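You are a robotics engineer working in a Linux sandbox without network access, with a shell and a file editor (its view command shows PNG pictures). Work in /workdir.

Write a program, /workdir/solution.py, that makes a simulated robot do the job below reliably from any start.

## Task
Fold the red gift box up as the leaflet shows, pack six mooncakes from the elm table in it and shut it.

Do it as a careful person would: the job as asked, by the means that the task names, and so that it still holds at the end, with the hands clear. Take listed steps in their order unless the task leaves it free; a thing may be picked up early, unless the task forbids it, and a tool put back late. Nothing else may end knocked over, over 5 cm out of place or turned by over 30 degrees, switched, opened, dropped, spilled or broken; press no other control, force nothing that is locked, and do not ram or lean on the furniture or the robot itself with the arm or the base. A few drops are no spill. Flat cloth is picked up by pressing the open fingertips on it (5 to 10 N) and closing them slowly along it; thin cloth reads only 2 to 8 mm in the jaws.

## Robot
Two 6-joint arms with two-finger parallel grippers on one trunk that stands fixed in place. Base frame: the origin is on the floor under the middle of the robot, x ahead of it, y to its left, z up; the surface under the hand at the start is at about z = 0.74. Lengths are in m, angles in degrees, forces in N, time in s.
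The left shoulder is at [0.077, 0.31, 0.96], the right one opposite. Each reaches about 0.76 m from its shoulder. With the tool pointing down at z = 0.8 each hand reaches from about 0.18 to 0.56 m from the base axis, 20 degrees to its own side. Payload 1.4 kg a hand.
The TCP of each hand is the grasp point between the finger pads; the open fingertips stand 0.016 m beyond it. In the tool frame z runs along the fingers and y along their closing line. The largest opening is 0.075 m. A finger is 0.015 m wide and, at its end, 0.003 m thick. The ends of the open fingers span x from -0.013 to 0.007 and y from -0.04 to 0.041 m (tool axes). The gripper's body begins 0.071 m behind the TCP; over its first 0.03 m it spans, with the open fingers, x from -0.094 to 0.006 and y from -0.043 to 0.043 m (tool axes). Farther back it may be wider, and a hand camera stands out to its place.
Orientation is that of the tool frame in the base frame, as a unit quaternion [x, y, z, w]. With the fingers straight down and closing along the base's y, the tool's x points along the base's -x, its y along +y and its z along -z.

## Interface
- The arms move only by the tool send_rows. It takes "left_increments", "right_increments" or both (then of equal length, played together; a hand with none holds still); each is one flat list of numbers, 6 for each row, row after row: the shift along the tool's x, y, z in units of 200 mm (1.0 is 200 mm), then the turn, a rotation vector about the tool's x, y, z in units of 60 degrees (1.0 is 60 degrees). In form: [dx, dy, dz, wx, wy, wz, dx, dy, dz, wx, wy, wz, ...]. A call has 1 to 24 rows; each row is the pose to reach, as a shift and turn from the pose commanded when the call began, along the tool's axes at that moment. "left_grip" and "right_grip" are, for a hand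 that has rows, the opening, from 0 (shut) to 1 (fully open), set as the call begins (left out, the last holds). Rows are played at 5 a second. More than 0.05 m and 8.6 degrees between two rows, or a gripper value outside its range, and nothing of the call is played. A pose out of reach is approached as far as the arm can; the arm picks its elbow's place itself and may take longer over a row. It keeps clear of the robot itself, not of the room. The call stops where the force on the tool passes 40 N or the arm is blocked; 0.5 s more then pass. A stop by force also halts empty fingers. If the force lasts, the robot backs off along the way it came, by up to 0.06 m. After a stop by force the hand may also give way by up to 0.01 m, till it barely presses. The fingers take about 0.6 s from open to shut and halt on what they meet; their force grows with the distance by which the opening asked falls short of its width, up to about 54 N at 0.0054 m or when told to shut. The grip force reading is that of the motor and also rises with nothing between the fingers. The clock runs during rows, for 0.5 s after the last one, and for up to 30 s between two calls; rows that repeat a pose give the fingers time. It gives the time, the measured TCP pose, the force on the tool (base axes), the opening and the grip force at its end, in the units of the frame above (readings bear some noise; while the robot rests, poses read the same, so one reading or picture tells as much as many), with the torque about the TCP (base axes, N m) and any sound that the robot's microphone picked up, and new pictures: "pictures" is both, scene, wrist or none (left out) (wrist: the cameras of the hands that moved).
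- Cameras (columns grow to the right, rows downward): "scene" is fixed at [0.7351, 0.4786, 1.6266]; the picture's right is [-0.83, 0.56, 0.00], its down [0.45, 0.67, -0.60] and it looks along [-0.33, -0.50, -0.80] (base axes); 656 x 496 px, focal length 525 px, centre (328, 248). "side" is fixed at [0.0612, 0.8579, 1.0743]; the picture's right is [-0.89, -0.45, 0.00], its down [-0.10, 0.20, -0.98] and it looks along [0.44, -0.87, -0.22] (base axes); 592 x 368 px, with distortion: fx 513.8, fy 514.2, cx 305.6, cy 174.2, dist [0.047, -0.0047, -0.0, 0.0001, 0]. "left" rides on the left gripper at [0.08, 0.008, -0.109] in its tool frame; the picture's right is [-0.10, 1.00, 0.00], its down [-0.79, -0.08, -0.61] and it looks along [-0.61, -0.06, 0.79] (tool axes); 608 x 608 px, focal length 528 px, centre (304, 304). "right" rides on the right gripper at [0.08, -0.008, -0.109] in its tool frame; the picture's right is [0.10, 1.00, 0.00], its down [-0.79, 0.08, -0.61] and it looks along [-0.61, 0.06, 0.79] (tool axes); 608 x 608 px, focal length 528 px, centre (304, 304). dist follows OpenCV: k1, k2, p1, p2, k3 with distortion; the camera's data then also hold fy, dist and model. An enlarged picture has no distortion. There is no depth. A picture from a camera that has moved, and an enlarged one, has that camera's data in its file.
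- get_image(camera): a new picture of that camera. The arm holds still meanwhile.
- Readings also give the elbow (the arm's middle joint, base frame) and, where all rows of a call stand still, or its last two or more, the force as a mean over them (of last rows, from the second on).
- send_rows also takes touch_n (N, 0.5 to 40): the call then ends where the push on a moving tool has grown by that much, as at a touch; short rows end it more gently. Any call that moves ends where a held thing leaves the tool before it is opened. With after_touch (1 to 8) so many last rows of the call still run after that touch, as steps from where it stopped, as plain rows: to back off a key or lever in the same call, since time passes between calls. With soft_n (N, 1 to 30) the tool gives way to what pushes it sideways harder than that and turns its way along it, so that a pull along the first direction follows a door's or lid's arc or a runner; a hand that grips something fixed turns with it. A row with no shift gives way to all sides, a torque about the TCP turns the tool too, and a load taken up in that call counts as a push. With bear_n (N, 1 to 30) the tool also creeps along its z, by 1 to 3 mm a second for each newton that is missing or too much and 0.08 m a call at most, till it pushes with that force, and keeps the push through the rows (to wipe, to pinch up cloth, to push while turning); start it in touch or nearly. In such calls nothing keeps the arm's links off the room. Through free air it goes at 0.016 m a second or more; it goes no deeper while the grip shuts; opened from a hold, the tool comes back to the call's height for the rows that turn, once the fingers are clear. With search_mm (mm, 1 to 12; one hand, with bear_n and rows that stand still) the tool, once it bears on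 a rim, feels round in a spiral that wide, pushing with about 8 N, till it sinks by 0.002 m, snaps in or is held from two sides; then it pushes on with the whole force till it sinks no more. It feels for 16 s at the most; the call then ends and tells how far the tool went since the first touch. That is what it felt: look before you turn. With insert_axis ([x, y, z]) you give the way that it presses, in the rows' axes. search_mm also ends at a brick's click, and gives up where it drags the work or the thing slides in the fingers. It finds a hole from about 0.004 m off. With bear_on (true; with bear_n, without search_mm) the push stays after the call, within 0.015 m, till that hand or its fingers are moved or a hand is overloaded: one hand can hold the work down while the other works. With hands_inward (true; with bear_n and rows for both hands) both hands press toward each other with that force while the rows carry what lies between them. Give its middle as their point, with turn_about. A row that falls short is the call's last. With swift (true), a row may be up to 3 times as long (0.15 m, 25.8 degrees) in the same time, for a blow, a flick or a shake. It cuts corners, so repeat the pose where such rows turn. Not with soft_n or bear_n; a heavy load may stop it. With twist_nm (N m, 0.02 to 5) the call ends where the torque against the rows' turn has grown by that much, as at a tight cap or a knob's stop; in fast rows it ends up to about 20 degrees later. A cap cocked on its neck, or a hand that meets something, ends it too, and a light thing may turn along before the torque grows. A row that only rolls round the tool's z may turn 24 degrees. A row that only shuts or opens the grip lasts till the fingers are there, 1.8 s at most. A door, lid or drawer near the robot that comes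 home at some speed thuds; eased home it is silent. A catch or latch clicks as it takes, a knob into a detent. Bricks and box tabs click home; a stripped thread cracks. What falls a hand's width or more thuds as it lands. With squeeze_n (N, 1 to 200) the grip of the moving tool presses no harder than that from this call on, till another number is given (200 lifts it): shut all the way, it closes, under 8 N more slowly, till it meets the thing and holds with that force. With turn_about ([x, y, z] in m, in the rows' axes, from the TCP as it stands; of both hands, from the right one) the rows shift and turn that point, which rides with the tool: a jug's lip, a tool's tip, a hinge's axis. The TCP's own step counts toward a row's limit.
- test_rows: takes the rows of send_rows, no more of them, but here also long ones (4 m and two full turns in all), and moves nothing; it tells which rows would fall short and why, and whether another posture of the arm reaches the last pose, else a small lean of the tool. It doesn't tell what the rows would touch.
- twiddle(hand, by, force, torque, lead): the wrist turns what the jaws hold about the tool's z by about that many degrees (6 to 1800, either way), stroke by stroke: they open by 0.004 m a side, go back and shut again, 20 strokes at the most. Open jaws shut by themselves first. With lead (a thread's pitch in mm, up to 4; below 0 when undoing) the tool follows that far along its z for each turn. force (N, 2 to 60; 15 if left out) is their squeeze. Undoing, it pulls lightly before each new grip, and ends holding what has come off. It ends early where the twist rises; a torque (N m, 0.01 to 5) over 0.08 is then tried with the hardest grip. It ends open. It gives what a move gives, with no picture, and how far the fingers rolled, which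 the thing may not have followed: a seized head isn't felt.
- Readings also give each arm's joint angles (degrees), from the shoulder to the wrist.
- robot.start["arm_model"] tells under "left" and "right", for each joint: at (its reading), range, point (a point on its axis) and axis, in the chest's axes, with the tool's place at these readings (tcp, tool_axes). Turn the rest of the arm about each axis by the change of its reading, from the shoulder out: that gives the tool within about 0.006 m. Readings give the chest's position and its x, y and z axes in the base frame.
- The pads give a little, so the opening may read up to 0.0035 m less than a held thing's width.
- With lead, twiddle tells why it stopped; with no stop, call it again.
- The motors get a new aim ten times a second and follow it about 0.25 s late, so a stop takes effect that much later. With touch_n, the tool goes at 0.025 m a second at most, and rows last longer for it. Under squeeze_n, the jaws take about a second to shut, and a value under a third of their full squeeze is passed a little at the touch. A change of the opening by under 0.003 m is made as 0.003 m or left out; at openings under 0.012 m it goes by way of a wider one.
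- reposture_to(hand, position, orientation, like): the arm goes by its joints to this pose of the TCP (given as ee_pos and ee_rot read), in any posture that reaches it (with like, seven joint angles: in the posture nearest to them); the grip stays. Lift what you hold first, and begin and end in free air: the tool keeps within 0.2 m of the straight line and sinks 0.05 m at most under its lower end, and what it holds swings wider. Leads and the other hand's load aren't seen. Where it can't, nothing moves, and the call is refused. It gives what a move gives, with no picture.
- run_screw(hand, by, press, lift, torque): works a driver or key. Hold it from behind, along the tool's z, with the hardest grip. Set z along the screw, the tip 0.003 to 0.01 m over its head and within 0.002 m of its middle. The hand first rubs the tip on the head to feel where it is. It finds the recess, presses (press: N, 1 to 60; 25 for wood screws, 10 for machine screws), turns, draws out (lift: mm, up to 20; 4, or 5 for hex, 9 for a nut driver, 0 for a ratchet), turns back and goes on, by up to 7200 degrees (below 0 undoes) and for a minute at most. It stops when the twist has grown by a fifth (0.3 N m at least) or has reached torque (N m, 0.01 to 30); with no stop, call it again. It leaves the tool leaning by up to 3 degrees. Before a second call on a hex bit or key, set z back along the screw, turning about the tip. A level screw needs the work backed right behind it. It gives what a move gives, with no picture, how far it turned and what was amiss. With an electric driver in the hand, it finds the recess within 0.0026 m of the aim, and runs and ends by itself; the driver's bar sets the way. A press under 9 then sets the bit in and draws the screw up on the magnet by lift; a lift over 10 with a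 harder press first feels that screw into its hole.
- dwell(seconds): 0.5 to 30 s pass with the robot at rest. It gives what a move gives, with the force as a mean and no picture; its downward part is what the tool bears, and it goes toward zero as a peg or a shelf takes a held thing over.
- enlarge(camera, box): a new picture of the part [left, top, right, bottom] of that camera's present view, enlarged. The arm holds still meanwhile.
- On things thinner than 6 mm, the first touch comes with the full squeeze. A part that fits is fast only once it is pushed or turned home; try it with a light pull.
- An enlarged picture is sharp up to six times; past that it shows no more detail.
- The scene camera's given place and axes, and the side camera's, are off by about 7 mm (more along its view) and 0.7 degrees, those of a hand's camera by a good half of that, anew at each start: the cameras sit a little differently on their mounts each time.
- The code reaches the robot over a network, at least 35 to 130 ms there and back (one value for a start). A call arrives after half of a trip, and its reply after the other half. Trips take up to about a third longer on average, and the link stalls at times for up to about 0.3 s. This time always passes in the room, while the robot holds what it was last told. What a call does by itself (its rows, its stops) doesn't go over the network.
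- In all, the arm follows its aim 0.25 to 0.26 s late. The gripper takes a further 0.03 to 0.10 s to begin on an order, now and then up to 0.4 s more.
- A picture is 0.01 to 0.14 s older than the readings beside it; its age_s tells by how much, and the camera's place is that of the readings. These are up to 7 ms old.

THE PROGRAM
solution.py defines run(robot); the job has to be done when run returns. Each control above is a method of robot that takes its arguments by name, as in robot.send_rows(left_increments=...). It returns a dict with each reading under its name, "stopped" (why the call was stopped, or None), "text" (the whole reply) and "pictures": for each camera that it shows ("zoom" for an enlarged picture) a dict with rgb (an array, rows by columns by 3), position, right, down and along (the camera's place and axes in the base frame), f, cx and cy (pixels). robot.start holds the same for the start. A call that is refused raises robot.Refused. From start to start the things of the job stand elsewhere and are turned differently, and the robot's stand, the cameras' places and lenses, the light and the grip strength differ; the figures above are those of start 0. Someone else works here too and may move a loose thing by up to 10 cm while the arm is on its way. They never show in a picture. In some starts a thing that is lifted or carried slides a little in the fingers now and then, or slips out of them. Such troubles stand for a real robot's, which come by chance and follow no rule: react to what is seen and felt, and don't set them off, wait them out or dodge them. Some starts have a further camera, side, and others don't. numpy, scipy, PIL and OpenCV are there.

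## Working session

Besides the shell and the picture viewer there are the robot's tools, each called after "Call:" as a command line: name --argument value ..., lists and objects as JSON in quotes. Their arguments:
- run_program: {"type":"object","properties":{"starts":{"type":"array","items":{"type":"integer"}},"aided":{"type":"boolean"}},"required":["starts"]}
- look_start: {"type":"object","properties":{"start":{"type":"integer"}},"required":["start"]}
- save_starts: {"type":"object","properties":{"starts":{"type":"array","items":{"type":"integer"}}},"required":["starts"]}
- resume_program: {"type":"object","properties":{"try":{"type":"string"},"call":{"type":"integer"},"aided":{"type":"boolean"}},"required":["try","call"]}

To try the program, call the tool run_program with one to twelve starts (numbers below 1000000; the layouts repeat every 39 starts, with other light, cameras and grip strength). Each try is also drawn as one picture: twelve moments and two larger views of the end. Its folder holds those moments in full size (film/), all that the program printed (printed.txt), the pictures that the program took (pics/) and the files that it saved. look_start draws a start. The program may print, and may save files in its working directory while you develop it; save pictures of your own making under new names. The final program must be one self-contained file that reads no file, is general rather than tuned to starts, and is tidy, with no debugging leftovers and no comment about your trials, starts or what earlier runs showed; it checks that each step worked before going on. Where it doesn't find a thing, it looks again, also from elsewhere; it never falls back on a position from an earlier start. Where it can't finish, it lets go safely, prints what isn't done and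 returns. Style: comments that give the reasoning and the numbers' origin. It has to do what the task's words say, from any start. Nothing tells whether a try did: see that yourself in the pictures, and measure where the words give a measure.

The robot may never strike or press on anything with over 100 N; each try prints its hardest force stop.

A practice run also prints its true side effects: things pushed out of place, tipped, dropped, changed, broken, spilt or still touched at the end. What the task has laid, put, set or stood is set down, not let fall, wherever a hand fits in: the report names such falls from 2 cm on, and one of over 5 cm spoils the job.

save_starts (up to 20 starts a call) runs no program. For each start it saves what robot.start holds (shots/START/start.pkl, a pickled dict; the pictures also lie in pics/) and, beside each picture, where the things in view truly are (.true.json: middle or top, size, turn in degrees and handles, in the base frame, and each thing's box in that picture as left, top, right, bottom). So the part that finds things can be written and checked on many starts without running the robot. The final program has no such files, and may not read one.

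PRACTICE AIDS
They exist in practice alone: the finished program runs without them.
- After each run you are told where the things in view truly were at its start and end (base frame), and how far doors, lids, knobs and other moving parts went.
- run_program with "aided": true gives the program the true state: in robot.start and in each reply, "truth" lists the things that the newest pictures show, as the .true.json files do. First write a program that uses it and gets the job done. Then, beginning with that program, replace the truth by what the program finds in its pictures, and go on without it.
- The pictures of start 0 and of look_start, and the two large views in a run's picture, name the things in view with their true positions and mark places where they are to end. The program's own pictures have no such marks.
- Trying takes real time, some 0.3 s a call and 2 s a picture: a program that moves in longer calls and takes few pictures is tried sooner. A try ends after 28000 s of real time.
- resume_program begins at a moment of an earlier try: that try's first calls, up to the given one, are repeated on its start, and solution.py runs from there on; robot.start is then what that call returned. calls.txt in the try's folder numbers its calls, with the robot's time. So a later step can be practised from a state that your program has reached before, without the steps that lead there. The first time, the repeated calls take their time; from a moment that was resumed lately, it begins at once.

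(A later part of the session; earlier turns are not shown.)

```bash
cd /workdir; cat src/5_*.py
```

```text
# ------------------------------------------------------------------------------------------------
# Moving the arms. Their joints are springs, so a push is asked for by commanding the joints beyond
# where they are to be. A pace is the most that a row may shift, turn, and change a joint.

QUICK, STEADY, SLOW, CREEP = (0.043, 7.6, 20), (0.02, 6.5, 12), (0.011, 5, 4), (0.006, 3, 3)
MOST_ROWS = 24
FULL_SQUEEZE = 200
# The room that a ball should have: the farther from the fingertips, the more an error of angle tells.
NEED = np.r_[np.interp(length(HAND[:, :3]), [0.01, 0.1], [0.002, 0.012]), np.full(len(ARM_RADII), 0.015)]
IS_FINGER, IS_END = (np.pad(flags, (0, len(ARM_RADII))) for flags in (JAW_OF != 0, FINGER_END))
ARMS_APART = 0.04
ALL = slice(None)


def other(side):
    return SIDES[side == "left"]


class Key:
    """A pose of the fingertips in the box frame.

    With it go the opening, a push (at a point of the tip frame), the carton's shape meanwhile (its
    changed creases and the floor's motion), and the panels that the fingers may touch.
    """

    def __init__(self, T, width=0.0, force=NONE, at=NONE, folds=(), touch=(), floor=np.eye(4)):
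        self.T, self.width, self.force, self.at = T, width, np.asarray(force, float), at
        self.folds, self.touch, self.floor = dict(folds), touch, floor

    def but(self, by=NONE, back=0.0, **changes):
        """This key shifted, drawn back along the fingers, or otherwise changed."""
        return Key(**{**vars(self), "T": shift(by) @ self.T @ shift(-back * Z), **changes})

    def slack(self, by=NONE, back=0.0, **changes):
        return self.but(by, back, force=NONE, **changes)


class Batch:
    """Keys side by side as arrays."""

    def __init__(self, keys, folds):
        self.T, self.width, self.force, self.at, self.floor = (
            np.array([getattr(key, name) for key in keys]) for name in ("T", "width", "force", "at", "floor"))
        self.angles = np.array([list({**folds, **key.folds}.values()) for key in keys])
        self.touch = np.array([[name in key.touch for name in NAMES] for key in keys])

    def from_carton(self, centres, which, balls=ALL, berth=0):
        """For these keys, the least margin of balls (in the box frame) from the panels and the table."""
        margins, berth = [], np.broadcast_to(berth, len(which))
        for part in np.array_split(np.arange(len(which)), len(which) // 100 + 1):
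            index, at = which[part], centres[part]
            touch = self.touch[index, :, None]
            gaps = from_panels(self.floor[index, None] @ fold(self.angles[index]), at)
            gaps[touch & IS_FINGER[balls] | touch.any(1, keepdims=True) & IS_END[balls]] = 1
            gaps = np.minimum(gaps.min(1) - berth[part, None], np.where(IS_END[balls], 1, at[..., 2]))
            margins.append(((gaps - RADII[balls]) / NEED[balls]).min(1))
        return np.concatenate(margins)


class Hand:
    """An arm's latest readings, the pose that it has been told, and the joint angles meant by that."""

    def __init__(self, side, chain, start):
        self.side, self.chain = side, chain
        self.sign = np.sign(chain.point[0, 1])
        self.update(start)
        self.anchor()

    def update(self, reply):
        position, quaternion, self.width = (reply[f"{self.side}_{name}"] for name in ("ee_pos", "ee_rot", "width"))
        self.read = pose(Rotation.from_quat(quaternion).as_matrix(), position)
        q = self.chain.joints(self.read)
        self.q = q if np.isfinite(q).all() else np.array(reply[f"{self.side}_joint angles"])[Chain.USED]

    def anchor(self):
        """Rows are relative, so taking the reading in free air for the command cancels sag and friction."""
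        self.command = self.aim = self.q

    def rows(self, path):
        steps = inverse(self.chain.forward(self.command)[0]) @ self.chain.forward(path)[0]
        return np.hstack([steps[:, :3, 3] / 0.2, rotvec(steps) / np.radians(60)]).ravel().tolist()

    def rows_needed(self, a, b, pace):
        T = self.chain.forward(np.linspace(a, b, 9))[0]
        steps = inverse(T[:-1]) @ T[1:]
        sizes = 8 * length(steps[:, :3, 3]).max(), 8 * np.degrees(length(rotvec(steps))).max(), abs(b - a).max()
        return max(1, int(np.ceil(max(np.divide(sizes, pace)))))

    def slack(self, q, command):
        """The margin to the lag at which the arm counts as blocked: 0.125 m or 20.5 degrees at the tool."""
        lag = inverse(self.chain.forward(q)[0]) @ self.chain.forward(command)[0]
        return np.minimum((0.125 - length(lag[:, :3, 3])) / 0.015, (20.5 - np.degrees(length(rotvec(lag)))) / 3)

    def spare(self, q):
        """The margin to the joints' stops; a stretched elbow and a straight wrist are avoided too."""
        spare = np.minimum(q - self.chain.range[:, 0], self.chain.range[:, 1] - q)
        return np.nan_to_num(((spare - [3, 3, 12, 3, 8, 3]) / [12, 12, 25, 12, 12, 12]).min(-1), nan=-9)


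class Cell:
    """The robot, and all that it knows of the things before it."""

    def __init__(self, robot):
        self.robot, start = robot, robot.start
        chest = pose(np.transpose(start["chest axes"]), start["chest position"])
        self.hands = {side: Hand(side, Chain(start["arm_model"][side], chest), start) for side in SIDES}
        self.belief, self.room = Belief(), Room()
        views = {name: View(start["pictures"][name], self.hands, name) for name in ("scene", *SIDES)}
        self.mounts = {side: views[side].mount for side in SIDES}
        self.scene = views["scene"]
        self.belief.discover([self.belief.admit(view) for view in views.values()])
        self.clicks, self.goes, self.tried = 0, collections.Counter(), collections.Counter()

    def call(self, name, **arguments):
        try:
            reply = getattr(self.robot, name)(**arguments)
        except self.robot.Refused as refusal:
            raise Trouble(f"the robot refused a call: {refusal}") from refusal
        for side, hand in self.hands.items():
            if f"{side}_ee_pos" in reply:
                hand.update(reply)
        self.clicks += str(reply.get("heard")).count("click")
        return reply

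    def wait(self, seconds):
        self.call("dwell", seconds=seconds)

    # -- Between the box frame and the joints

    def tip(self, side):
        """Where the fingertips truly are, in the box frame."""
        hand, belief = self.hands[side], self.belief
        T = hand.chain.forward(hand.q + belief.joint_errors(hand, hand.q))[0]
        return inverse(belief.box) @ nudge(belief[side, "base"]) @ T @ TIP

    def centres(self, side, q, width):
        """The true centres of an arm's balls at joint readings."""
        hand = self.hands[side]
        centres = body_centres(hand.chain, q + self.belief.joint_errors(hand, q), width)
        return apply(nudge(self.belief[side, "base"]), centres)

    def standing(self, side):
        """An arm's balls as the robot checks them: where it is, and where it has been told to be."""
        hand = self.hands[side]
        return body_centres(hand.chain, np.array([hand.q, hand.command]), hand.width)

    def joints(self, side, batch, box, which=ALL):
        """The joint readings at keys, and the commands that also give their pushes."""
        hand = self.hands[side]
        W = inverse(nudge(self.belief[side, "base"])) @ box @ batch.T[which]
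        q = hand.chain.joints(W @ inverse(TIP))
        _, points, axes = hand.chain.forward(q)
        levers = cross(axes, apply(W, batch.at[which])[:, None] - points)
        q = q - self.belief.joint_errors(hand, q)
        return q, q + np.degrees((levers * rotate(box, batch.force[which])[:, None]).sum(-1) / STIFFNESS)

    def commands(self, side, keys):
        return self.joints(side, Batch(keys, self.belief.folds), self.belief.box)[1]

    def clearance(self, side, batch, which, box, q, command, cakes, berth=0):
        """The least margin from all things at each of these keys, and the balls that the robot checks.

        A berth is further room to keep in passing, as a panel may stand some degrees off.
        """
        centres = self.centres(side, q, batch.width[which])
        aimed = body_centres(self.hands[side].chain, command, batch.width[which])
        margins = [batch.from_carton(apply(inverse(box), centres), which, berth=berth),
                   ((from_trunk(aimed[:, :-4]) - RADII[:-4] - 0.006) / 0.02).min(1),
                   (length(aimed[:, len(HAND) - 1, None] - aimed[:, -3:]).min(1) - 0.08) / 0.03,  # camera to upper arm
                   ((from_cakes(centres, cakes) - RADII - np.reshape(berth, (-1, 1)) / 2) / (NEED + 0.002)).min(1),
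                   self.room.margin(centres)]
        return np.min(margins, 0), aimed

    # -- Rows

    def path(self, ends, pace):
        """Joint angles row by row, for one hand or both, through the same number of ends each."""
        paths = {side: [self.hands[side].command] for side in ends}
        for stage in zip(*ends.values()):
            count = max(self.hands[side].rows_needed(paths[side][-1], q, pace) for side, q in zip(ends, stage))
            for side, q in zip(ends, stage):
                paths[side] += list(np.linspace(paths[side][-1], q, count + 1)[1:])
        return {side: np.array(path[1:]) for side, path in paths.items()}

    def send(self, paths, options):
        """One call of rows. Gives the number of rows that are done."""
        rows = {f"{side}_increments": self.hands[side].rows(path) for side, path in paths.items()}
        reply = self.call("send_rows", **rows, **options)
        short = " ".join(text for name, text in reply.items() if "out of reach" in name)
        by = re.search(r"take that pose.*short by ([\d.]+) m and ([\d.]+) deg", short)
        if by and float(by[1]) < 0.005 and float(by[2]) < 5:
            short = ""
        row = re.search(r"row (\d+)", reply["stopped"] or short)
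        done = int(row[1]) - 1 if row else min(map(len, paths.values()))
        for side, path in paths.items() if done else ():
            self.hands[side].command = self.hands[side].aim = path[done - 1]
        if reply["stopped"]:
            # Any stop takes the push out of both hands.
            for hand in self.hands.values():
                hand.command = hand.q
        if short or reply["stopped"] and "left the tool" not in reply["stopped"]:
            raise Trouble(short or reply["stopped"])
        return done

    def play(self, paths, grips, holding=False, **options):
        """Play joint paths. Jaws that only slide off the card stop a call too; then it is taken up again."""
        options.update({f"{side}_grip": min(width / JAWS, 1.0) for side, width in grips.items()})
        for _ in range(12):
            count = min(map(len, paths.values()))
            done = self.send({side: path[:MOST_ROWS] for side, path in paths.items()}, options)
            if done == count:
                return
            paths = {side: path[done:] for side, path in paths.items()}
            if done < MOST_ROWS:
                if holding:
                    raise Trouble("what was held has left the jaws")
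                pushing = {side: [hand.aim] * (count - done) for side, hand in self.hands.items()
                           if abs(hand.aim - hand.command).max() > 1}
                paths = self.path({**pushing, **paths}, QUICK)
        raise Trouble("a move was stopped again and again")

    def both(self, keys, pace=SLOW, hold=0, grips=(), **options):
        """Lead hands through keys, as many for each, and stay for some rows at the last."""
        self.belief.suspect(name for side in keys for key in keys[side] for name in key.folds)
        ends = {side: self.commands(side, keys[side]) for side in keys}
        if not all(np.isfinite(q).all() for q in ends.values()):
            raise Trouble("a pose is out of reach")
        paths = {side: np.vstack([path] + [path[-1]] * hold) for side, path in self.path(ends, pace).items()}
        self.play(paths, dict(grips), **options)

    def do(self, side, *keys, pace=STEADY, grip=None, **options):
        self.both({side: keys}, pace, grips={} if grip is None else {side: grip}, **options)

    def land(self, side, key):
        """Set the fingertips down before they push, or they would swing aside in the air."""
        self.do(side, key.slack(0.005 * Z), key.slack(-0.007 * Z), key, pace=SLOW)

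    def pinch(self, side, key, thickness=CARD, squeeze=FULL_SQUEEZE):
        self.do(side, key, pace=CREEP, grip=0, squeeze_n=squeeze, hold=3 if squeeze == FULL_SQUEEZE else 8)
        self.check_grip(side, thickness)

    def check_grip(self, side, thickness=CARD):
        """The pads give, so a held thing reads somewhat thinner than it is."""
        if not max(0.3 * thickness, thickness - 0.009) < self.hands[side].width < thickness + 0.005:
            raise Trouble(f"the {side} jaws don't hold what they should")

    def let_go(self, side, key, width=0.026):
        self.do(side, key.slack(), grip=width, squeeze_n=FULL_SQUEEZE, hold=2)
        self.do(side, key.slack(back=0.05))

    # -- Through free air

    def route(self, side, key):
        """Rows to a key: straight by the joints where that is clear, else over the top or by the lookout."""
        hand, here, rival = self.hands[side], self.tip(side), self.standing(other(side))
        width, box = max(hand.width, key.width), self.belief.box
        best = -np.inf, None
        for cost, height, aside in sorted((h + 0.15 * a, h, a) for h in (0, 0.08, 0.13, 0.19, 0.25) for a in (0, 1)):
            if best[0] > 0.8 - cost - 0.01:
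                break
            stops = [Key(T).but(Z * (height - T[2, 3])) if height > T[2, 3] else None for T in (here, key.T)]
            stops = [stop for stop in (stops[0], aside and self.lookouts(side)[0], stops[1], key) if stop]
            ends = self.commands(side, stops)
            if not np.isfinite(ends[-1]).all():
                raise Trouble("a pose is out of reach")
            ends = {side: np.vstack([ends[:-1][hand.spare(ends[:-1]) > -0.2], ends[-1]])}
            probes = self.path(ends, (0.02, 10, 20))[side]
            probes = probes[1:-2] if len(probes) > 3 else probes[-1:]
            tips = (inverse(box) @ hand.chain.forward(probes)[0] @ TIP)[:, :3, 3]
            berth = np.clip(0.4 * cdist(tips, [here[:3, 3], key.T[:3, 3]]).min(1) - 0.006, 0, 0.02)
            margins, aimed = self.clearance(side, Batch([Key(key.T, width)], self.belief.folds), np.zeros(len(probes), int),
                                            box, probes, probes, self.room.all_cakes(box), berth)
            score = min(margins.min(), between(aimed, rival) / ARMS_APART, 0.8) - cost
            if score > best[0]:
                best = score, ends
        return self.path(best[1], QUICK)[side]

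    def travel(self, keys):
        """Bring hands to keys in free air: together where they keep apart, else one after the other."""
        keys = {side: key for side, key in keys.items() if abs(self.hands[side].width - key.width) > 0.004
                or not abs(self.commands(side, [key]) - self.hands[side].command).max() < 1.5}
        paths = {side: self.route(side, key) for side, key in keys.items()}
        if not paths:
            return
        count = max(map(len, paths.values())) + 1
        paths = {side: np.pad(path, ((0, count - len(path)), (0, 0)), "edge") for side, path in paths.items()}
        if len(paths) == 2:
            a, b = (body_centres(self.hands[side].chain, path, JAWS) for side, path in paths.items())
            gaps = list(map(between, a, b))
            if min(gaps) < min(2 * ARMS_APART, gaps[0], gaps[-1]) - 0.005:
                swap = min(between(a, b[0]), between(a[-1], b)) < min(between(a[0], b), between(a, b[-1]), ARMS_APART)
                for side in list(keys)[::-1 if swap else 1]:
                    self.travel({side: keys[side]})
                return
        self.play(paths, {side: key.width for side, key in keys.items()}, squeeze_n=FULL_SQUEEZE)
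        for side in keys:
            self.hands[side].anchor()

    def back_off(self):
        """After any trouble: take the push away, open the jaws, and draw the fingers out the way they point."""
        for hand in self.hands.values():
            hand.aim = hand.command
        for side in sorted(SIDES, key=lambda side: -self.tip(side)[2, 3]):
            here = Key(self.tip(side))
            if here.T[2, 3] > 0.2:
                continue
            with contextlib.suppress(Trouble):
                self.do(side, here, grip=max(self.hands[side].width + 0.008, 0.024), squeeze_n=FULL_SQUEEZE, hold=2)
            for away in (here.but(back=0.06), here.but(0.06 * Z)):
                with contextlib.suppress(Trouble):
                    self.do(side, away)
                    self.hands[side].anchor()
                    break

    # -- Looking

    def picture(self, camera):
        return View(self.call("get_image", camera=camera)["pictures"][camera], self.hands, camera)

    def close_up(self):
        """The scene camera's view of the carton and a hand's breadth around it."""
        camera = self.belief.camera(self.scene)[0]
        pixels = self.scene.project(camera, apply(self.belief.motions()[RIM_PANEL], RIM_AT))
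        margin = 0.06 * self.scene.f / length(camera[:3, 3] - self.belief.box[:3, 3])
        box = np.r_[np.maximum(pixels.min(0) - margin, 0), np.minimum(pixels.max(0) + margin, self.scene.size)]
        if min(box[2:] - box[:2]) < 60:
            return self.picture("scene")
        return View(self.call("enlarge", camera="scene", box=box.tolist())["pictures"]["zoom"], self.hands, "scene")

    def gaze(self, side, position, target, roll=0):
        """The key with the fingertips at a place, and a target in the part of the picture that they leave free."""
        mount = inverse(TIP) @ self.mounts[side]
        own, eye = aim(rotate(mount, [0, -0.33, 1]), rotate(mount, Y)), position
        for _ in range(3):
            T = pose(aim(target - eye, Z) @ turn(Z, roll) @ own.T, position)
            eye = apply(T, mount[:3, 3])
        return Key(inverse(self.belief.box) @ T, JAWS)

    def roomiest(self, side, keys, bonus=None, rival=None):
        """Keys in free air, best first, and clear of the other arm if they can be; none touches a thing."""
        batch, box = Batch(keys, self.belief.folds), self.belief.box
        q = self.joints(side, batch, box)[0]
        spare = self.hands[side].spare(q)
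        which = np.flatnonzero(spare > 0)
        if not len(which):
            return []
        margins, centres = self.clearance(side, batch, which, box, q[which], q[which], self.room.all_cakes(box))
        margins = np.minimum(np.minimum(margins / 2, spare[which]), 1)
        gaps = [between(arm, rival) for arm in centres] if rival is not None else 1
        worth = margins + np.minimum(np.divide(gaps, ARMS_APART), 2) + (bonus(centres) if bonus else 0)
        return [keys[which[k]] for k in np.argsort(-worth, kind="stable") if margins[k] > 0.2]

    def lookouts(self, side, rival=None):
        """Places by the arm's own shoulder from which it sees the box, clear of what the other arm will sweep."""
        box, sign = self.belief.box, self.hands[side].sign
        keys = [self.gaze(side, np.array([x, sign * y, z]), apply(box, 0.04 * Y))
                for z, x, y in grid((0.98, 1.05), (0.26, 0.32, 0.21), (0.25, 0.33, 0.18, 0.41))]
        eye = self.scene.given[:3, 3]
        sights = unit(apply(box, grid((-0.12, 0.12), (-0.14, 0, 0.14, 0.26), [0.02])) - eye)

        def bonus(centres):
            """The arm shouldn't hide the box from the scene camera either."""
            offsets = length(cross(sights[:, None, None], centres[:, COARSE] - eye))
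            return (offsets > RADII[COARSE] + 0.015).all(-1).mean(0)

        return self.roomiest(side, keys, bonus, rival) or keys

    def look(self, went_well):
        """Stand back and find the box, its creases and the cakes; from other places too if need be."""
        for attempt in range(5):
            lookouts = {side: self.lookouts(side) for side in sorted(SIDES, key=lambda side: -self.tip(side)[2, 3])}
            try:
                self.travel({side: keys[attempt * 3 % len(keys)] for side, keys in lookouts.items()})
            except Trouble:
                self.back_off()
                continue
            views = [self.picture("scene") if attempt else self.close_up()] + [self.picture(side) for side in SIDES]
            trial = copy.deepcopy(self.belief)
            if trial.follow([trial.admit(view) for view in views], 12 if went_well else 3) > 0.5 - 0.04 * attempt:
                self.belief = trial
                # Once the lid has been pushed over them, the cakes are out of sight and out of reach.
                for view in views if not self.goes["ShutLid"] else ():
                    self.room.notice(trial, view)
                return
        raise Trouble("the box can't be found")

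    def seek_cakes(self):
        """While a cake is missing, look at the table part by part; an arm at its lookout hides what is below it."""
        room, choice = self.room, 5 * self.goes["search"]
        self.goes["search"] += 1
        for x, side in itertools.product((room.edge + 0.09, 0.56), SIDES[::-1]):
            if not room.missing:
                break
            sign = self.hands[side].sign
            target = np.array([x, sign * 0.28, TABLE])
            keys = self.roomiest(side, [self.gaze(side, target - 0.27 * heading(sign * azimuth, tilt), target, sign * roll)
                                        for azimuth, tilt, roll in grid((0, 30, 60, 90, 120), (35, 20), (0, 45, 90))])
            if keys:
                self.travel({other(side): self.lookouts(other(side))[0], side: keys[choice % len(keys)]})
                for camera in (side, "scene"):
                    room.notice(self.belief, self.belief.admit(self.picture(camera)))

    def glance(self, side):
        """From close by, correct the hand's place against the box, and notice if someone has moved it."""
        view = self.belief.admit(self.picture(side))
        self.belief.loosen(0.002, 0.5)
        seen, due = self.belief.adjust(view, 0.012)
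        if seen < 0.35 * due - 4:
            raise Trouble("the box isn't where it was")
        return view

    def calibrate(self):
        """Look at the flat blank from differently turned wrists, which shows each joint's true zero."""
        for _ in range(3):
            self.travel({side: self.lookouts(side)[0] for side in SIDES})
            self.belief = belief = Belief()
            views = [belief.admit(self.picture(name)) for name in ("scene", *SIDES)]
            if belief.discover(views) < 0.35:
                continue
            first = belief.admit(self.close_up())
            belief.adjust(first, 0.05)
            for side in SIDES:
                box, sign = belief.box, self.hands[side].sign
                for azimuth, tilt, roll in ((-80, 35, 0), (-5, 35, -35), (-40, 55, 40)):
                    keys = [self.gaze(side, box[:3, 3] - distance * heading(sign * (azimuth + a), tilt + t),
                                      apply(box, 0.04 * Y), sign * (roll + r))
                            for distance, a, t, r in grid((0.23, 0.29), (0, -20, 20), (0, -12, 12), (0, -25, 25))]
                    for key in self.roomiest(side, keys, rival=self.standing(other(side)))[:1]:
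                        with contextlib.suppress(Trouble):
                            self.travel({side: key})
                        views.append(self.picture(side))
                self.travel({side: self.lookouts(side)[0]})
            # The pictures only fit together if nobody has moved the blank meanwhile.
            last = belief.admit(self.close_up())
            before, after = (np.divide(*np.sum(belief.support([view]), 1) + [0, 1]) for view in (first, last))
            if after < 0.7 * before:
                continue
            for side in SIDES:
                own = [view for view in views if view.hand and view.hand.side == side]
                belief.see_fingertips(own)
                for view in own:
                    belief.adjust(belief.admit(view), 0.05)
            self.room.survey(belief, views)
            for view in views:
                self.room.notice(belief, view)
            return
        raise Trouble("the flat box can't be found")


# ------------------------------------------------------------------------------------------------
# Choosing how to do a step. A task spans a grid of ways; each way is a list of keys, and its score
# is its least margin from joint stops and from things (1 is ample, 0 touches) less a cost.

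Way = collections.namedtuple("Way", "score task side how swept")


class Task:
    sides, grid = SIDES, []
    helper = None               # what the other hand does meanwhile
    together = [(ALL, ALL)]     # which keys of the two fall in the same time
    place = (0.41, 0.01, 172)   # where both wrists reach round the box best, for this step and the next ones

    def __init__(self, cell):
        self.cell, self.name = cell, type(self).__name__

    @property
    def folds(self):
        return self.cell.belief.folds

    def keys(self, *how):
        raise NotImplementedError

    def cost(self, *how):
        return 0.0

    def obstacles(self, box):
        return self.cell.room.all_cakes(box)

    def drafts(self):
        """What holds wherever the box stands: the ways' keys, their costs, and how the hand fits the carton."""
        hows = list(itertools.product(*self.grid))
        batch = Batch([key for how in hows for key in self.keys(*how)], self.folds)
        balls, index = COARSE[COARSE < len(HAND)], np.arange(len(batch.T))
        centres = hand_centres(batch.T, batch.width)
        fit = batch.from_carton(centres[:, balls], index, balls)
        return (hows, batch, index.reshape(len(hows), -1), fit.reshape(len(hows), -1).min(1),
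                np.array([self.cost(*how) for how in hows]), centres[:, BULK])

    def ways(self, box, side, count, rival=None):
        """The best few ways for a hand, if need be beside the other arm; one that has failed counts for less."""
        cell, hand, (hows, batch, index, fit, costs, bulk) = self.cell, self.cell.hands[side], self.drafts
        q, command = cell.joints(side, batch, box)
        # A fingertip can't land beside the table.
        landing = np.where(batch.T[:, 2, 3] < 0.008, apply(box, batch.T[:, :3, 3])[:, 0] - cell.room.edge, 1)
        reach = np.min([hand.spare(q), hand.spare(command), (landing - batch.width / 4) / 0.015], 0)
        hard = (reach > -1) & (length(batch.force) > 9)
        reach[hard] = np.minimum(reach[hard], hand.slack(q[hard], command[hard]))
        margins = rough = np.minimum(reach[index].min(1), fit)
        if rival is not None:
            gaps = cdist(apply(box, bulk).reshape(-1, 3), rival[:, 0, COARSE].mean(0)) - GIRTH[COARSE]
            gaps = (gaps.min(1).reshape(len(hows), -1, len(BULK)) - GIRTH[BULK]).min((1, 2))
            rough = np.minimum(margins, gaps / (2.5 * ARMS_APART))
        costs = costs + [0.25 * cell.tried[self.name, side, how] for how in hows]
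        best = [k for k in np.argsort(costs - np.minimum(rough, 1) - 0.02 * np.minimum(rough, 3))[:count]
                if margins[k] > -1]
        if not best:
            return []
        which = index[best].ravel()
        clear, aimed = cell.clearance(side, batch, which, box, q[which], command[which], self.obstacles(box))
        margins = np.minimum(margins[best], clear.reshape(len(best), -1).min(1))
        scores = np.minimum(margins, 1) + 0.02 * np.minimum(margins, 3) - costs[best]
        swept = np.concatenate([aimed, body_centres(hand.chain, q[which], batch.width[which])], 1)
        swept = swept.reshape(len(best), -1, 2, len(RADII), 3)
        return [Way(scores[k], self, side, hows[best[k]], swept[k]) for k in np.argsort(-scores)]

    def plan(self, box, count=40):
        """The best score with the box at a pose, the way that has it, and the helper's way."""
        best = -9, None, None
        for side in self.sides:
            ways = [way for way in self.ways(box, side, count) if way.score > best[0]]
            if ways and not self.helper:
                best = ways[0].score, ways[0], None
            elif ways:
                aids = self.helper.ways(box, other(side), count, ways[0].swept[self.together[0][0]])
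                for way, aid in itertools.product(ways[:8], aids):
                    if min(way.score, aid.score) > best[0]:
                        gap = min(between(way.swept[own], aid.swept[its]) for own, its in self.together)
                        score = min(way.score, aid.score, gap / ARMS_APART)
                        best = max(best, (score, way, aid), key=lambda plan: plan[0])
        return best

    def approach(self, way, aid):
        """Bring the hands to their first keys, let the helper take hold, and give the keys as now seen."""
        cell, idle = self.cell, other(way.side)
        cell.travel({idle: self.helper.keys(*aid.how)[0] if aid else cell.lookouts(idle, way.swept)[0],
                     way.side: self.keys(*way.how)[0]})
        if aid:
            cell.glance(aid.side)
            self.helper.take_hold(aid)
        cell.glance(way.side)
        return self.keys(*way.how)
```

```bash
cd /workdir; sed -n 1,560p src/6_*.py
```

```text
# ------------------------------------------------------------------------------------------------
# Taking hold of card. A crease is stiff up to some 25 degrees and soft beyond. Let go, it springs
# back to about 0.58 of the angle at which it was held, if that lasted 8 s or more; so a panel that
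# is to stand square by itself is held near 147 degrees.

FLAT = np.eye(4)
SETTING = 9
OVER = 147
PANEL_LENGTH = {"side": 41.1 * MM, "inner": 40.1 * MM, "flap": 32.5 * MM}
SLANTS, FLIPS = (0, -20, 20, -35, 35, -50, 50), (1, -1)
AZIMUTHS = range(0, 360, 30)
FRONT, LID, EARS = ("front", "rim", "inner"), ("back", "lid", "flap"), ("front ear", "back ear")


def corner_rise(slant):
    """A slanted finger stands on a corner of its end, so its middle is higher."""
    return 4 * MM * abs(np.sin(np.radians(slant)))


class Bite:
    """A way for the jaws to take a panel: where along its crease, how slanted, and which way round."""

    def __init__(self, name, along, slant, flip):
        self.name, self.along, self.slant, self.flip = name, along, slant, flip
        self.axis = PANELS[name][2]
        self.out = cross(Z, self.axis)
        self.touch = (name, PANELS[name][0])

    def axes(self, slant):
        """The fingers on the flat panel's faces, pointing at its crease."""
        z = turn(Z, slant) @ -self.out
        return np.column_stack([cross(self.flip * Z, z), self.flip * Z, z])

    def held(self, folds, out, floor=FLAT, width=0.004, force=NONE):
        """The panel between the jaws, their tips so far out from the crease."""
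        T = floor @ motion_of(self.name, folds) @ pose(self.axes(self.slant), on_panel(self.name, self.along, out))
        return Key(T, width, force, folds=folds, touch=self.touch, floor=floor)

    def edge(self, folds, floor):
        length_of_panel = PANEL_LENGTH[self.name if self.name in PANEL_LENGTH else self.name[0]]
        return apply(floor @ motion_of(self.name, folds), on_panel(self.name, self.along, length_of_panel, -CARD / 2))

    def lift(self, shape, lean, push, loads):
        """Keys that take a panel off the table; shape gives the carton's folds and floor along the way.

        The outer finger lands beside the free edge and lifts it by friction. The edge hangs on a
        corner of the finger's end, so once there is room below, the hand slants and skews to walk
        that corner under it. Then the card slides in between the fingers.
        """
        clear, keys = 0.024 * 0.2 / self.edge(*shape(0.2))[2], []
        for share, width, depth, slant, skew in (
                (0, 0.07, 0, 0, -6), (0.8 * clear, 0.06, 0, 0, -6), (clear, 0.06, 0, self.slant, -6),
                (clear + 0.06, 0.045, 0, self.slant, 5), (0.6, 0.03, 0, self.slant, 2),
                (1, 0.019, 0, self.slant, 0), (1, 0.019, 0.024, self.slant, 0)):
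            folds, floor = shape(share)
            edge = self.edge(folds, floor)
            rise = unit(self.edge(*shape(share + 0.01)) - edge)
            force = push * cross(self.axis, rise) + np.interp(share, [0, 0.4, 1], [0, *loads]) * rise
            R = turn(self.axis, 83 - (lean - 7) * share ** 2) @ turn(self.out, skew * np.sign(self.slant))
            tip = edge + R @ (width / 2 * Z - (depth - corner_rise(slant)) * self.out)
            keys.append(Key(pose(R @ self.axes(slant), tip), width, force, -self.flip * width / 2 * Y, folds, self.touch, floor))
        beside = keys[0].but(0.012 * self.out, force=-6 * Z)
        return [beside.slack(0.05 * Z), beside, keys[0].but(force=keys[0].force - 4 * Z)] + keys[1:]

    def straddle(self, width, inside, press=8):
        """Both fingertips level with the floor, the inner one bearing on it so far inside the crease."""
        return self.held({self.name: 90}, 0).but(
            self.out * (width / 2 - inside) + (CARD / 2 + 1.25 * corner_rise(self.slant)) * Z,
            width=width, force=-press * Z, at=self.flip * width / 2 * Y, folds={})


LIFT_KEYS = 9
SIDE_HOLD = 0.022  # nearer to the crease, the inner finger would jam in the fold


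def take_edge(cell, side, keys):
    """Play a lift and shut the jaws on the card."""
    cell.land(side, keys[1])
    cell.do(side, keys[2], pace=(0.008, 6, 3))
    for key in keys[3:LIFT_KEYS]:
        cell.do(side, key, pace=(0.012, 4, 5), grip=key.width)
    cell.pinch(side, key.but(force=key.force / 2))


def astride(bite, folds):
    """The open jaws on both sides of a side's crease; the floor has to be pinned only if the side lies low."""
    key = bite.straddle(0.066, 0.012)
    return key if folds[bite.name] < 42 else key.slack(0.018 * Z)


def take_side(cell, side, bite):
    """The outer finger wipes a side upright as the jaws shut. Gives their distance from the crease.

    Up to some 60 degrees the side's edge sticks to the pad and lifts the hand, so the push stays on.
    """
    key = astride(bite, cell.belief.folds)
    if key.force.any():
        cell.land(side, key)
        for width, inside in ((0.04, 0.008), (0.02, 0.006), (0.01, 0.004)):
            key = bite.straddle(width, inside, 12)
            cell.do(side, key, grip=width, hold=2)
    else:
        cell.do(side, key)
        key = bite.held({bite.name: 90}, SIDE_HOLD, force=-2 * Z)
    cell.pinch(side, key)
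    return np.clip(cell.tip(side)[2, 3] - CARD / 2, 0.014, 0.032)


def beak(wall, outer, across, force, slant, flip, folds=(), along=0.0):
    """The jaws at the front or back wall, seen from the side, in mm.

    outer is the outer fingertip, out from the box's middle and up; across leads from it to the
    other fingertip, inward and up; the force is inward and up too.
    """
    s = 1 if wall == "back" else -1
    outer, across = MM * np.array([0, s * outer[0], outer[1]]), MM * np.array([0, -s * across[0], across[1]])
    R = turn(X, angle_about(-s * Y, across, X) + 90 * s) @ Bite(wall, 0, slant, flip).axes(slant)
    T = pose(R, outer + across / 2 + corner_rise(slant) * Z + along * X)
    return Key(T, length(across), (0, -s * force[0], force[1]), folds=folds, touch=FRONT + LID)


def outside(name, out, folds, off=0):
    """The y and z of a point so far out on a panel's outer face and so far off it, all in mm."""
    return apply(motion_of(name, folds), on_panel(name, 0, out * MM, -CARD / 2 - off * MM))[1:] / MM


def pressing(point, tilt, azimuth, roll, width, force, **rest):
    """The fingertips bearing on a level face."""
    R = aim(heading(azimuth, tilt), -heading(azimuth + roll))
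    return Key(pose(R, np.asarray(point) + corner_rise(tilt) * Z), width, -force * Z, **rest)


# ------------------------------------------------------------------------------------------------
# The helping hand. The blank weighs next to nothing, so all but the sides need it held down.

class Hold(Task):
    """Both open fingertips bear on card that still lies flat."""

    def __init__(self, cell, places, force, tilts=(0, 15, 30)):
        super().__init__(cell)
        self.grid, self.force = [places, tilts, AZIMUTHS, (0, 180)], force

    def keys(self, y, *lean):
        key = pressing([0, y, CARD], *lean, 0.06, self.force, touch=("floor",) + FRONT + LID)
        return [key.slack(0.07 * Z), key]

    def cost(self, y, tilt, azimuth, roll):
        return tilt / 300 + (tilt == 0 and roll > 0)

    def take_hold(self, way):
        self.cell.land(way.side, self.keys(*way.how)[1])

    def release(self, way):
        above, key = self.keys(*way.how)
        self.cell.do(way.side, key.slack(), above)

    def leave(self, way, rival):
        self.release(way)
        self.cell.travel({way.side: self.cell.lookouts(way.side, rival.swept)[0]})


class Pin(Hold):
    """The shut fingers bear on the far side, near enough to its crease to keep it flat while the floor tips."""

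    def __init__(self, cell):
        super().__init__(cell, (0.045, 0.02, -0.02, -0.045), 16)
        self.grid[1:] = (5, 20, 35), AZIMUTHS, (0, -90, 90)

    def keys(self, y, *lean):
        key = pressing([-0.105, y, CARD], *lean, 0, self.force, touch=("floor", ("side", FAR)),
                       folds={("side", FAR): RaiseSides.TIPPED}, floor=tipped(RaiseSides.TIPPED))
        return [key.slack(0.05 * Z, folds={}, floor=FLAT), key]

    def cost(self, y, tilt, azimuth, roll):
        return tilt / 300


class Clamp(Hold):
    """The jaws hold the finished front wall, which is stiff, from above."""

    THICKNESS = 9.4 * MM

    def __init__(self, cell):
        Task.__init__(self, cell)
        self.grid = [SLANTS, FLIPS, (0, -0.04, 0.04)]

    def keys(self, slant, flip, along):
        key = beak("front", (83, 26), (24, 0), (0, 0), slant, flip, along=along)
        return [key.but(0.05 * Z), key]

    def cost(self, slant, flip, along):
        return abs(slant) / 300 + 2 * abs(along)

    def take_hold(self, way):
        key = self.keys(*way.how)[1]
        self.cell.do(way.side, key, hold=1)
        self.cell.pinch(way.side, key, self.THICKNESS)

    def release(self, way):
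        self.cell.let_go(way.side, self.keys(*way.how)[1], 0.024)


# ------------------------------------------------------------------------------------------------
# The leaflet's steps. Each one says what it expects of the creases; the next look finds the truth.

def tipped(angle):
    """The floor's motion when it tips about the far side's crease."""
    return spin(HINGES["side", FAR], -angle)


class RaiseSides(Task):
    """Lift the near edge with the far side pinned: that creases both sides, so that fingers get behind them."""

    TIPPED = 57
    grid = [((30, 30), (38, 22)), (55, 74), (0, -0.03, 0.03), (-30, 30), FLIPS]
    together = [(np.s_[:LIFT_KEYS + 1], ALL)]

    def __init__(self, cell):
        super().__init__(cell)
        self.helper = Pin(cell)

    def keys(self, lift, release, *how):
        near, far, (tilt, lean) = ("side", NEAR), ("side", FAR), lift
        bite = Bite(near, *how)
        eased = bite.held({near: release}, 0.022)
        return (bite.lift(lambda u: ({near: 5 * u, far: tilt * u}, tipped(tilt * u)), lean, 4, (0.9, 1.5))
                + [bite.held({near: a, far: self.TIPPED}, 0.022, tipped(b)) for a, b in ((20, self.TIPPED), (50, 20), (80, 6))]
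                + [bite.held({near: 95}, 0.022, force=-4 * Z), eased, eased.but(back=0.05, width=0.03)])

    def cost(self, lift, release, *how):
        """The side is best let go where it will rest, but near the robot's beam the hand can't lie so flat."""
        return (release - 55) / 150

    def do(self, way, aid):
        cell, side, keys = self.cell, way.side, self.approach(way, aid)
        take_edge(cell, side, keys)
        keys = keys[LIFT_KEYS:]
        cell.do(side, keys[0])
        cell.wait(7)
        self.helper.leave(aid, way)
        cell.belief.expect({("side", NEAR): 53, ("side", FAR): 28})
        cell.do(side, *keys[1:3])
        cell.do(side, keys[3], pace=SLOW)
        cell.wait(4)
        cell.do(side, keys[4])
        cell.let_go(side, keys[4], 0.03)


class FoldSide(Task):
    """Pinch a side from above and lay it over onto the floor; pressed down, the table takes the reaction.

    A side that leans out holds its front ear up, and the front wall's rim would jam on that. Once the
    ears are in, they meet the floor just past square, so then the side is only held upright for a while.
    """

    grid = [(0, -0.045, 0.045), SLANTS, FLIPS]

    def __init__(self, cell, s, ears_in=False):
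        self.cell, self.panel, self.name = cell, ("side", s), ("upright" if ears_in else "side", s)
        self.over = 92 if ears_in else OVER + 2 + 2 * min(cell.goes[self.name], 2)

    def keys(self, *how, out=SIDE_HOLD):
        bite = Bite(self.panel, *how)
        start, eased = astride(bite, self.folds), bite.held({self.panel: 88}, out + 0.002)
        return ([start.slack((0.065 - start.T[2, 3]) * Z), start]
                + [bite.held({self.panel: a}, out, force=-4 * Z) for a in np.linspace(min(self.over, 105), self.over, 3)]
                + [eased, eased.but(back=0.05, width=0.03)])

    def cost(self, along, slant, flip):
        return abs(slant) / 400 + abs(along)

    def do(self, way, aid):
        cell, side, s = self.cell, way.side, self.panel[1]
        self.approach(way, aid)
        keys = self.keys(*way.how, out=take_side(cell, side, Bite(self.panel, *way.how)))
        # Flat ears meet the floor before the side is quite over, and stay bent back a little.
        cell.belief.expect({self.panel: 87, **{(ear, s): -12 for ear in EARS if self.folds[ear, s] < 20}})
        cell.do(side, *keys[2:5])
        cell.wait(SETTING)
        cell.do(side, keys[5])
        cell.let_go(side, keys[5], 0.03)


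class FoldTab(Task):
    """An ear or a wing: the jaws come round it, shut, turn it over, bring it back to square and open."""

    def do(self, way, aid):
        cell, side, keys = self.cell, way.side, self.approach(way, aid)
        cell.do(side, keys[1], hold=1)
        cell.pinch(side, keys[2])
        cell.belief.expect({self.name: 0.58 * keys[5].folds[self.name]})
        cell.do(side, *keys[3:6], pace=(0.012, 7.5, 12))
        cell.check_grip(side)
        cell.wait(SETTING)
        cell.do(side, keys[6], pace=(0.02, 7.5, 12))
        cell.let_go(side, keys[6], 0.022)
        self.helper.release(aid)


class FoldEar(FoldTab):
    """The wrist may start part of the way round, with the jaws opened wider, to spare its roll."""

    def __init__(self, cell, name):
        self.cell, self.name = cell, name
        # At a pinch the front wall pushes its ears home as it rises; the back wall would jam on its own.
        self.grid = [(OVER,) if name[0] == "back ear" else (OVER, 135), (0, 12, 24, 36), FLIPS, (0, 18, 34)]
        folds = self.folds
        places = (-0.1, -0.135) * (abs(folds["front"]) < 8) + (0.16, 0.19, 0.22) * (abs(folds["back"] + folds["lid"]) < 8)
        self.helper = Hold(cell, places or (0,), 16)

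    def keys(self, over, lean, flip, ahead):
        wall, rest = PANELS[self.name][0], self.folds[self.name]
        bite = Bite(self.name, 0, -self.name[1] * PANELS[self.name][2][0] * (90 - lean), flip)
        # A finger's heel slopes out at 36 degrees. Where it faces the crease, it has to clear the side.
        out = 0.024 + 0.017 * np.tan(np.radians(36 - lean)) * (bite.axes(bite.slant)[:, 0] @ bite.out > 0)

        def at(angle, width=0.004):
            return bite.held({wall: self.folds[wall], self.name: angle}, out, width=width)

        first, skew = rest + ahead, np.tan(np.radians(ahead))
        start = at(first, 0.028 + 0.03 * skew)
        start = start.but(-flip * start.T[:3, 1] * (out + 0.004) * skew, folds={})
        return ([start.but(back=0.05), start] + [at(a) for a in np.linspace(first, over, 4)]
                + [at(86), at(86, 0.022).but(back=0.05)])

    def cost(self, over, lean, flip, ahead):
        return (OVER - over) / 40 + ahead / 200 + lean / 400


class CreaseRim(Task):
    """Crease the rim before the wall goes up: it is the stiffer of the two creases and would stay flat."""

    sides = ("left",)
    grid = [(12, 20), (0, -0.018, 0.018), (-30, 30), FLIPS]
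    together = [(np.s_[:LIFT_KEYS + 1], ALL)]
    # The front, rim and inner creases, and the push inward and down. With the front wall upright
    # against the sides, the push bends the rim more than the crease beyond it; then the wall is laid
    # down again over it.
    STAGES = ((70, 10, 9, 1, 4), (82, 13, 13, 1, 4), (90, 16, 15, 2.5, 10), (90, 22, 17, 4.5, 18), (86, 38, 14, 4, 16),
              (60, 62, 14, 0, 12), (30, 88, 12, 0, 10), (4, 112, 10, 0, 11), (28, 58, 4, 0, 0))

    def __init__(self, cell):
        super().__init__(cell)
        self.helper = Hold(cell, (0.025, 0.046), 22)

    def keys(self, lean, *how):
        def shape(u):
            return {"front": 58 * u, "rim": 9 * min(u / 0.45, 1), "inner": 7 * min(u / 0.45, 1)}, FLAT

        bite = Bite("inner", *how)
        keys = [bite.held(dict(zip(FRONT, stage)), 0.024, force=stage[3] * Y - stage[4] * Z) for stage in self.STAGES]
        return bite.lift(shape, lean, 4.5, (4, 2.5)) + keys + [keys[-1].but(back=0.05, width=0.03)]

    def do(self, way, aid):
        cell, side, keys = self.cell, way.side, self.approach(way, aid)
        take_edge(cell, side, keys)
        keys = keys[LIFT_KEYS:]
        cell.do(side, keys[0], pace=SLOW)
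        self.helper.leave(aid, way)
        cell.belief.expect({"front": 23, "rim": 63, "inner": 3})
        for key in keys[1:-2]:
            cell.do(side, key, pace=CREEP, hold=1)
        cell.wait(SETTING)
        cell.do(side, keys[-2])
        cell.let_go(side, keys[-2], 0.03)


class RollFront(Task):
    """The outer finger pushes the front wall upright; the other rides on the inner wall and rolls it down.

    The tabs scrape over the floor at the end, and lever the rim up. Higher up, the pad's friction would
    stop that, so the jaws shut just above the floor.
    """

    sides = ("left",)
    grid = [SLANTS[:5], FLIPS]
    # The outer fingertip, the way to the other, the push, and the creases as they then are.
    STAGES = (((162, 65), (27, 36), (0, 0), ()), ((162, 11), (27, 36), (0, 0), ()), ((140, 11), (27, 36), (0, 0), ()),
              ((120, 17), (27, 36), (1, 0), (36, 68, 4)), ((97, 21), (27, 36), (2, 0), (50, 70, 4)),
              ((85, 24), (27, 36), (5, 0), (70, 65, 4)), ((76, 26), (27, 36), (6, 0), (90, 60, 3)),
              ((76, 26), (32, 27), (6, -1), (90, 75, 4)), ((76, 25), (33, 17), (6, -3), (90, 92, 8)),
              ((76, 23), (33, 9), (6, -4), (90, 96, 25)), ((76, 16), (32, 4), (5, -5), (90, 97, 40)),
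              ((76, 6), (31, 0), (4, -5), (90, 97, 54)), ((76, 6), (25, 0), (2, -3), (90, 92, 66)),
              ((76, 6), (19, 0), (1, -2), (90, 82, 86)), ((77, 6), (13, 0), (0, -1), (90, 70, 108)))

    def __init__(self, cell):
        super().__init__(cell)
        self.helper = Hold(cell, (0.04, 0.058), 16, (0, 15, 30, 42))

    def keys(self, slant, flip):
        keys = [beak("front", *stage[:3], slant, flip, zip(FRONT, stage[3])) for stage in self.STAGES]
        top = keys[-1].but(0.02 * Z, force=-21 * Z)
        return keys + [top, top.but([0, 0.002, 0.018], width=0, force=-18 * Z)]

    def cost(self, slant, flip):
        return abs(slant) / 200

    def do(self, way, aid):
        cell, side, (*keys, top, rim), extra = self.cell, way.side, self.approach(way, aid), 0
        cell.do(side, *keys[1:3])
        cell.do(side, *keys[3:7], pace=CREEP, hold=2)
        for key in keys[7:]:
            for go in range(6):
                cell.do(side, key.but(force=key.force - extra * Z), pace=CREEP, hold=1, grip=key.width if go else None)
                # An ear that stands proud holds the roof up, and with it the hand; that takes more push.
                high = cell.tip(side)[2, 3] - key.T[2, 3]
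                extra = np.clip(extra + 500 * (high - 0.002), 0, 14)
                if go and high < 0.004 and cell.hands[side].width < key.width + 0.002:
                    break
        cell.belief.expect({**LOCKED, "rim": 72, "inner": 106})
        for squeeze in (17, 25, 34):
            if cell.clicks < 2:
                self.lock(side, keys[-1], top, squeeze)
        cell.let_go(side, top)
        if cell.clicks < 2:
            # The tabs may be in the slots' mouths by now, and then a press on the rim sends them home.
            cell.do(side, rim.slack(0.012 * Z), grip=0, hold=2)
            cell.land(side, rim)
            cell.wait(1)
            cell.do(side, rim.slack(), rim.slack(0.03 * Z))
        self.helper.release(aid)
        if cell.clicks < 2:
            raise Trouble("the tabs haven't clicked")

    def lock(self, side, low, top, squeeze):
        """Squeezed flat, the inner wall has its tabs over their slots; a push from higher up drags them in.

        For that the outer pad has to slide, so the squeeze is eased first.
        """
        cell, free = self.cell, {"grip": 0.014, "squeeze_n": FULL_SQUEEZE, "hold": 3}
        cell.do(side, low, pace=SLOW, hold=1)
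        cell.do(side, low, grip=0, squeeze_n=squeeze, hold=12)
        cell.do(side, low, **free)
        if cell.clicks >= 2:
            return
        cell.do(side, top.slack(), pace=SLOW, hold=1)
        cell.do(side, top.slack(), grip=0, squeeze_n=squeeze, hold=9)
        cell.do(side, top.slack(), grip=0, squeeze_n=10, hold=3)
        for force in (6, 12, 18, 23):
            if cell.clicks < 2 and cell.tip(side)[2, 3] > 0.015:
                cell.do(side, top.but(force=-force * Z), pace=(0.004, 3, 3), hold=3)
        # Opened while it still pushes, the hand would hit the floor.
        here = Key(cell.tip(side))
        cell.do(side, here, hold=1)
        cell.do(side, here, **free)


class LiftLid(Task):
    """Take the flap's edge off the table and pull it up, which creases the lid and the back wall."""

    sides = ("right",)
    grid = [(14, 22), (0, -0.04, 0.04), (-30, 30), FLIPS]

    def __init__(self, cell):
        super().__init__(cell)
        self.helper = Hold(cell, (0.02, 0.035), 26)

    def keys(self, lean, *how):
        def shape(u):
            soft = np.interp(u, [0, 0.6, 1], [0, 1, 0.45])
            return {"back": 50 * u - 12 * soft, "lid": 11 * soft, "flap": 1.5 * soft}, FLAT

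        bite = Bite("flap", *how)
        eased = bite.held({"back": 30, "lid": 26}, 0.017)
        return bite.lift(shape, lean, 4, (1.5, 0.5)) + [bite.held({"back": 60, "lid": 25}, 0.017, force=12 * Z),
                                                        eased, eased.but(back=0.05, width=0.03)]

    def do(self, way, aid):
        cell, side, keys = self.cell, way.side, self.approach(way, aid)
        take_edge(cell, side, keys)
        cell.belief.expect({"back": 31, "lid": 22})
        cell.do(side, keys[-3])
        cell.wait(5)
        cell.do(side, keys[-2])
        cell.let_go(side, keys[-2], 0.03)
        self.helper.release(aid)


class FoldWing(FoldTab):
    """The lid follows the hand easily, so it may be raised or lowered to suit the wrist."""

    sides = ("right",)
    grid = [(25, 45, 55, 65, 80), FLIPS, (0, 25, 50), (0, -10, 10)]
    place = (0.42, 0.06, 156)

    def __init__(self, cell, name):
        self.cell, self.name, self.helper = cell, name, Clamp(cell)

    def keys(self, slant, flip, ahead, raised):
        sign, rest = PANELS[self.name][2][1], self.folds
        bite = Bite(self.name, sign * 0.036, -sign * slant, flip)

        def at(angle, raised=0, width=0.004):
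            return bite.held({"back": rest["back"] + raised, "lid": rest["lid"], self.name: angle}, 0.018, width=width)

        now, first = at(rest[self.name]).T, min(rest[self.name] + ahead, 100)
        start = at(first, width=0.03 + 0.0003 * ahead)
        start = start.but(now[:3, 3] - start.T[:3, 3], folds={})
        return [start.but(-0.05 * now[:3, 2]), start, at(first), at((first + 115) / 2, raised / 2), at(115, raised),
                at(OVER, raised), at(86), at(86, width=0.022).but(back=0.05)]

    def cost(self, slant, flip, ahead, raised):
        return ahead / 300 + abs(raised) / 200


class FoldFlap(FoldTab):
    """The flap is left short of square: its spring against the front wall is what keeps the lid shut."""

    sides = ("right",)
    grid = [(30, 20, 10), (0, -0.04, 0.04), SLANTS, FLIPS]
    name, place = "flap", (0.42, 0.06, 166)

    def __init__(self, cell):
        self.cell, self.helper = cell, Clamp(cell)

    def keys(self, low, *how):
        bite, rest = Bite("flap", *how), self.folds
        start = bite.held(rest, 0.016, width=0.034)

        def at(raised, angle, **rest):
            return bite.held({"back": raised / 2, "lid": raised / 2, "flap": angle}, 0.017, **rest)

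        return [start.but(back=0.05), start, start.but(width=0.004),
                at((low + rest["back"] + rest["lid"]) / 2, max(60, rest["flap"])), at(low, 95),
                at(low, 120, force=2 * Y - 2 * Z), at(45, 68), at(45, 68, width=0.022).but(back=0.05)]

    def cost(self, low, along, slant, flip):
        return (30 - low) / 200 + abs(slant) / 400


def shut_by(gap, flap=70):
    """The creases with the lid so many degrees short of level."""
    return {"back": 88, "lid": 92 - gap, "flap": flap}


class PushLid(Task):
    """The shut fingers sweep the back wall upright from behind, push the lid over, and brace the wall."""

    grid = [(45, 55), SLANTS[:5], FLIPS]

    def keys(self, lean, *how):
        def finger(point, tilt, force, folds):
            return beak("back", point, 2 * heading(90 - tilt)[1::-1], force, *how, folds)

        def on(back, lid, out, tilt, force=(0, 0), off=1):
            folds = {"back": back, "lid": lid}
            return finger(outside("lid", out, folds, off), tilt, force, folds)

        back, lid = self.folds["back"], self.folds["lid"]
        if lid < 40:
            behind = np.interp(back + lid, [30, 60], [0, 28])  # a lid that stands high may still be sinking back
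            sweep = [on(back, lid, 175, 55, off=25 + behind), on(back, lid, 112, 55, off=22 + behind),
                     on(max(back, 30), 40, 108, 55), on(max(back, 45), 55, 85, 52, (1, 0)),
                     on(58, 52, 40, 50, (3, 0)), finger((87, 31), 48, (6, 0), {"back": 72, "lid": 35}),
                     finger((76, 28), 45, (7, 0), {"back": 90, "lid": 30}),
                     on(88, -8, 60, 50, off=25), on(88, 2, 110, 50, off=8),
                     on(88, 30, 80, 45, (4, -3), 0), on(88, 48, 73, 42, (2.7, -2.7), 0), on(88, 60, 65, 42, (1.8, -3), 0)]
        else:
```

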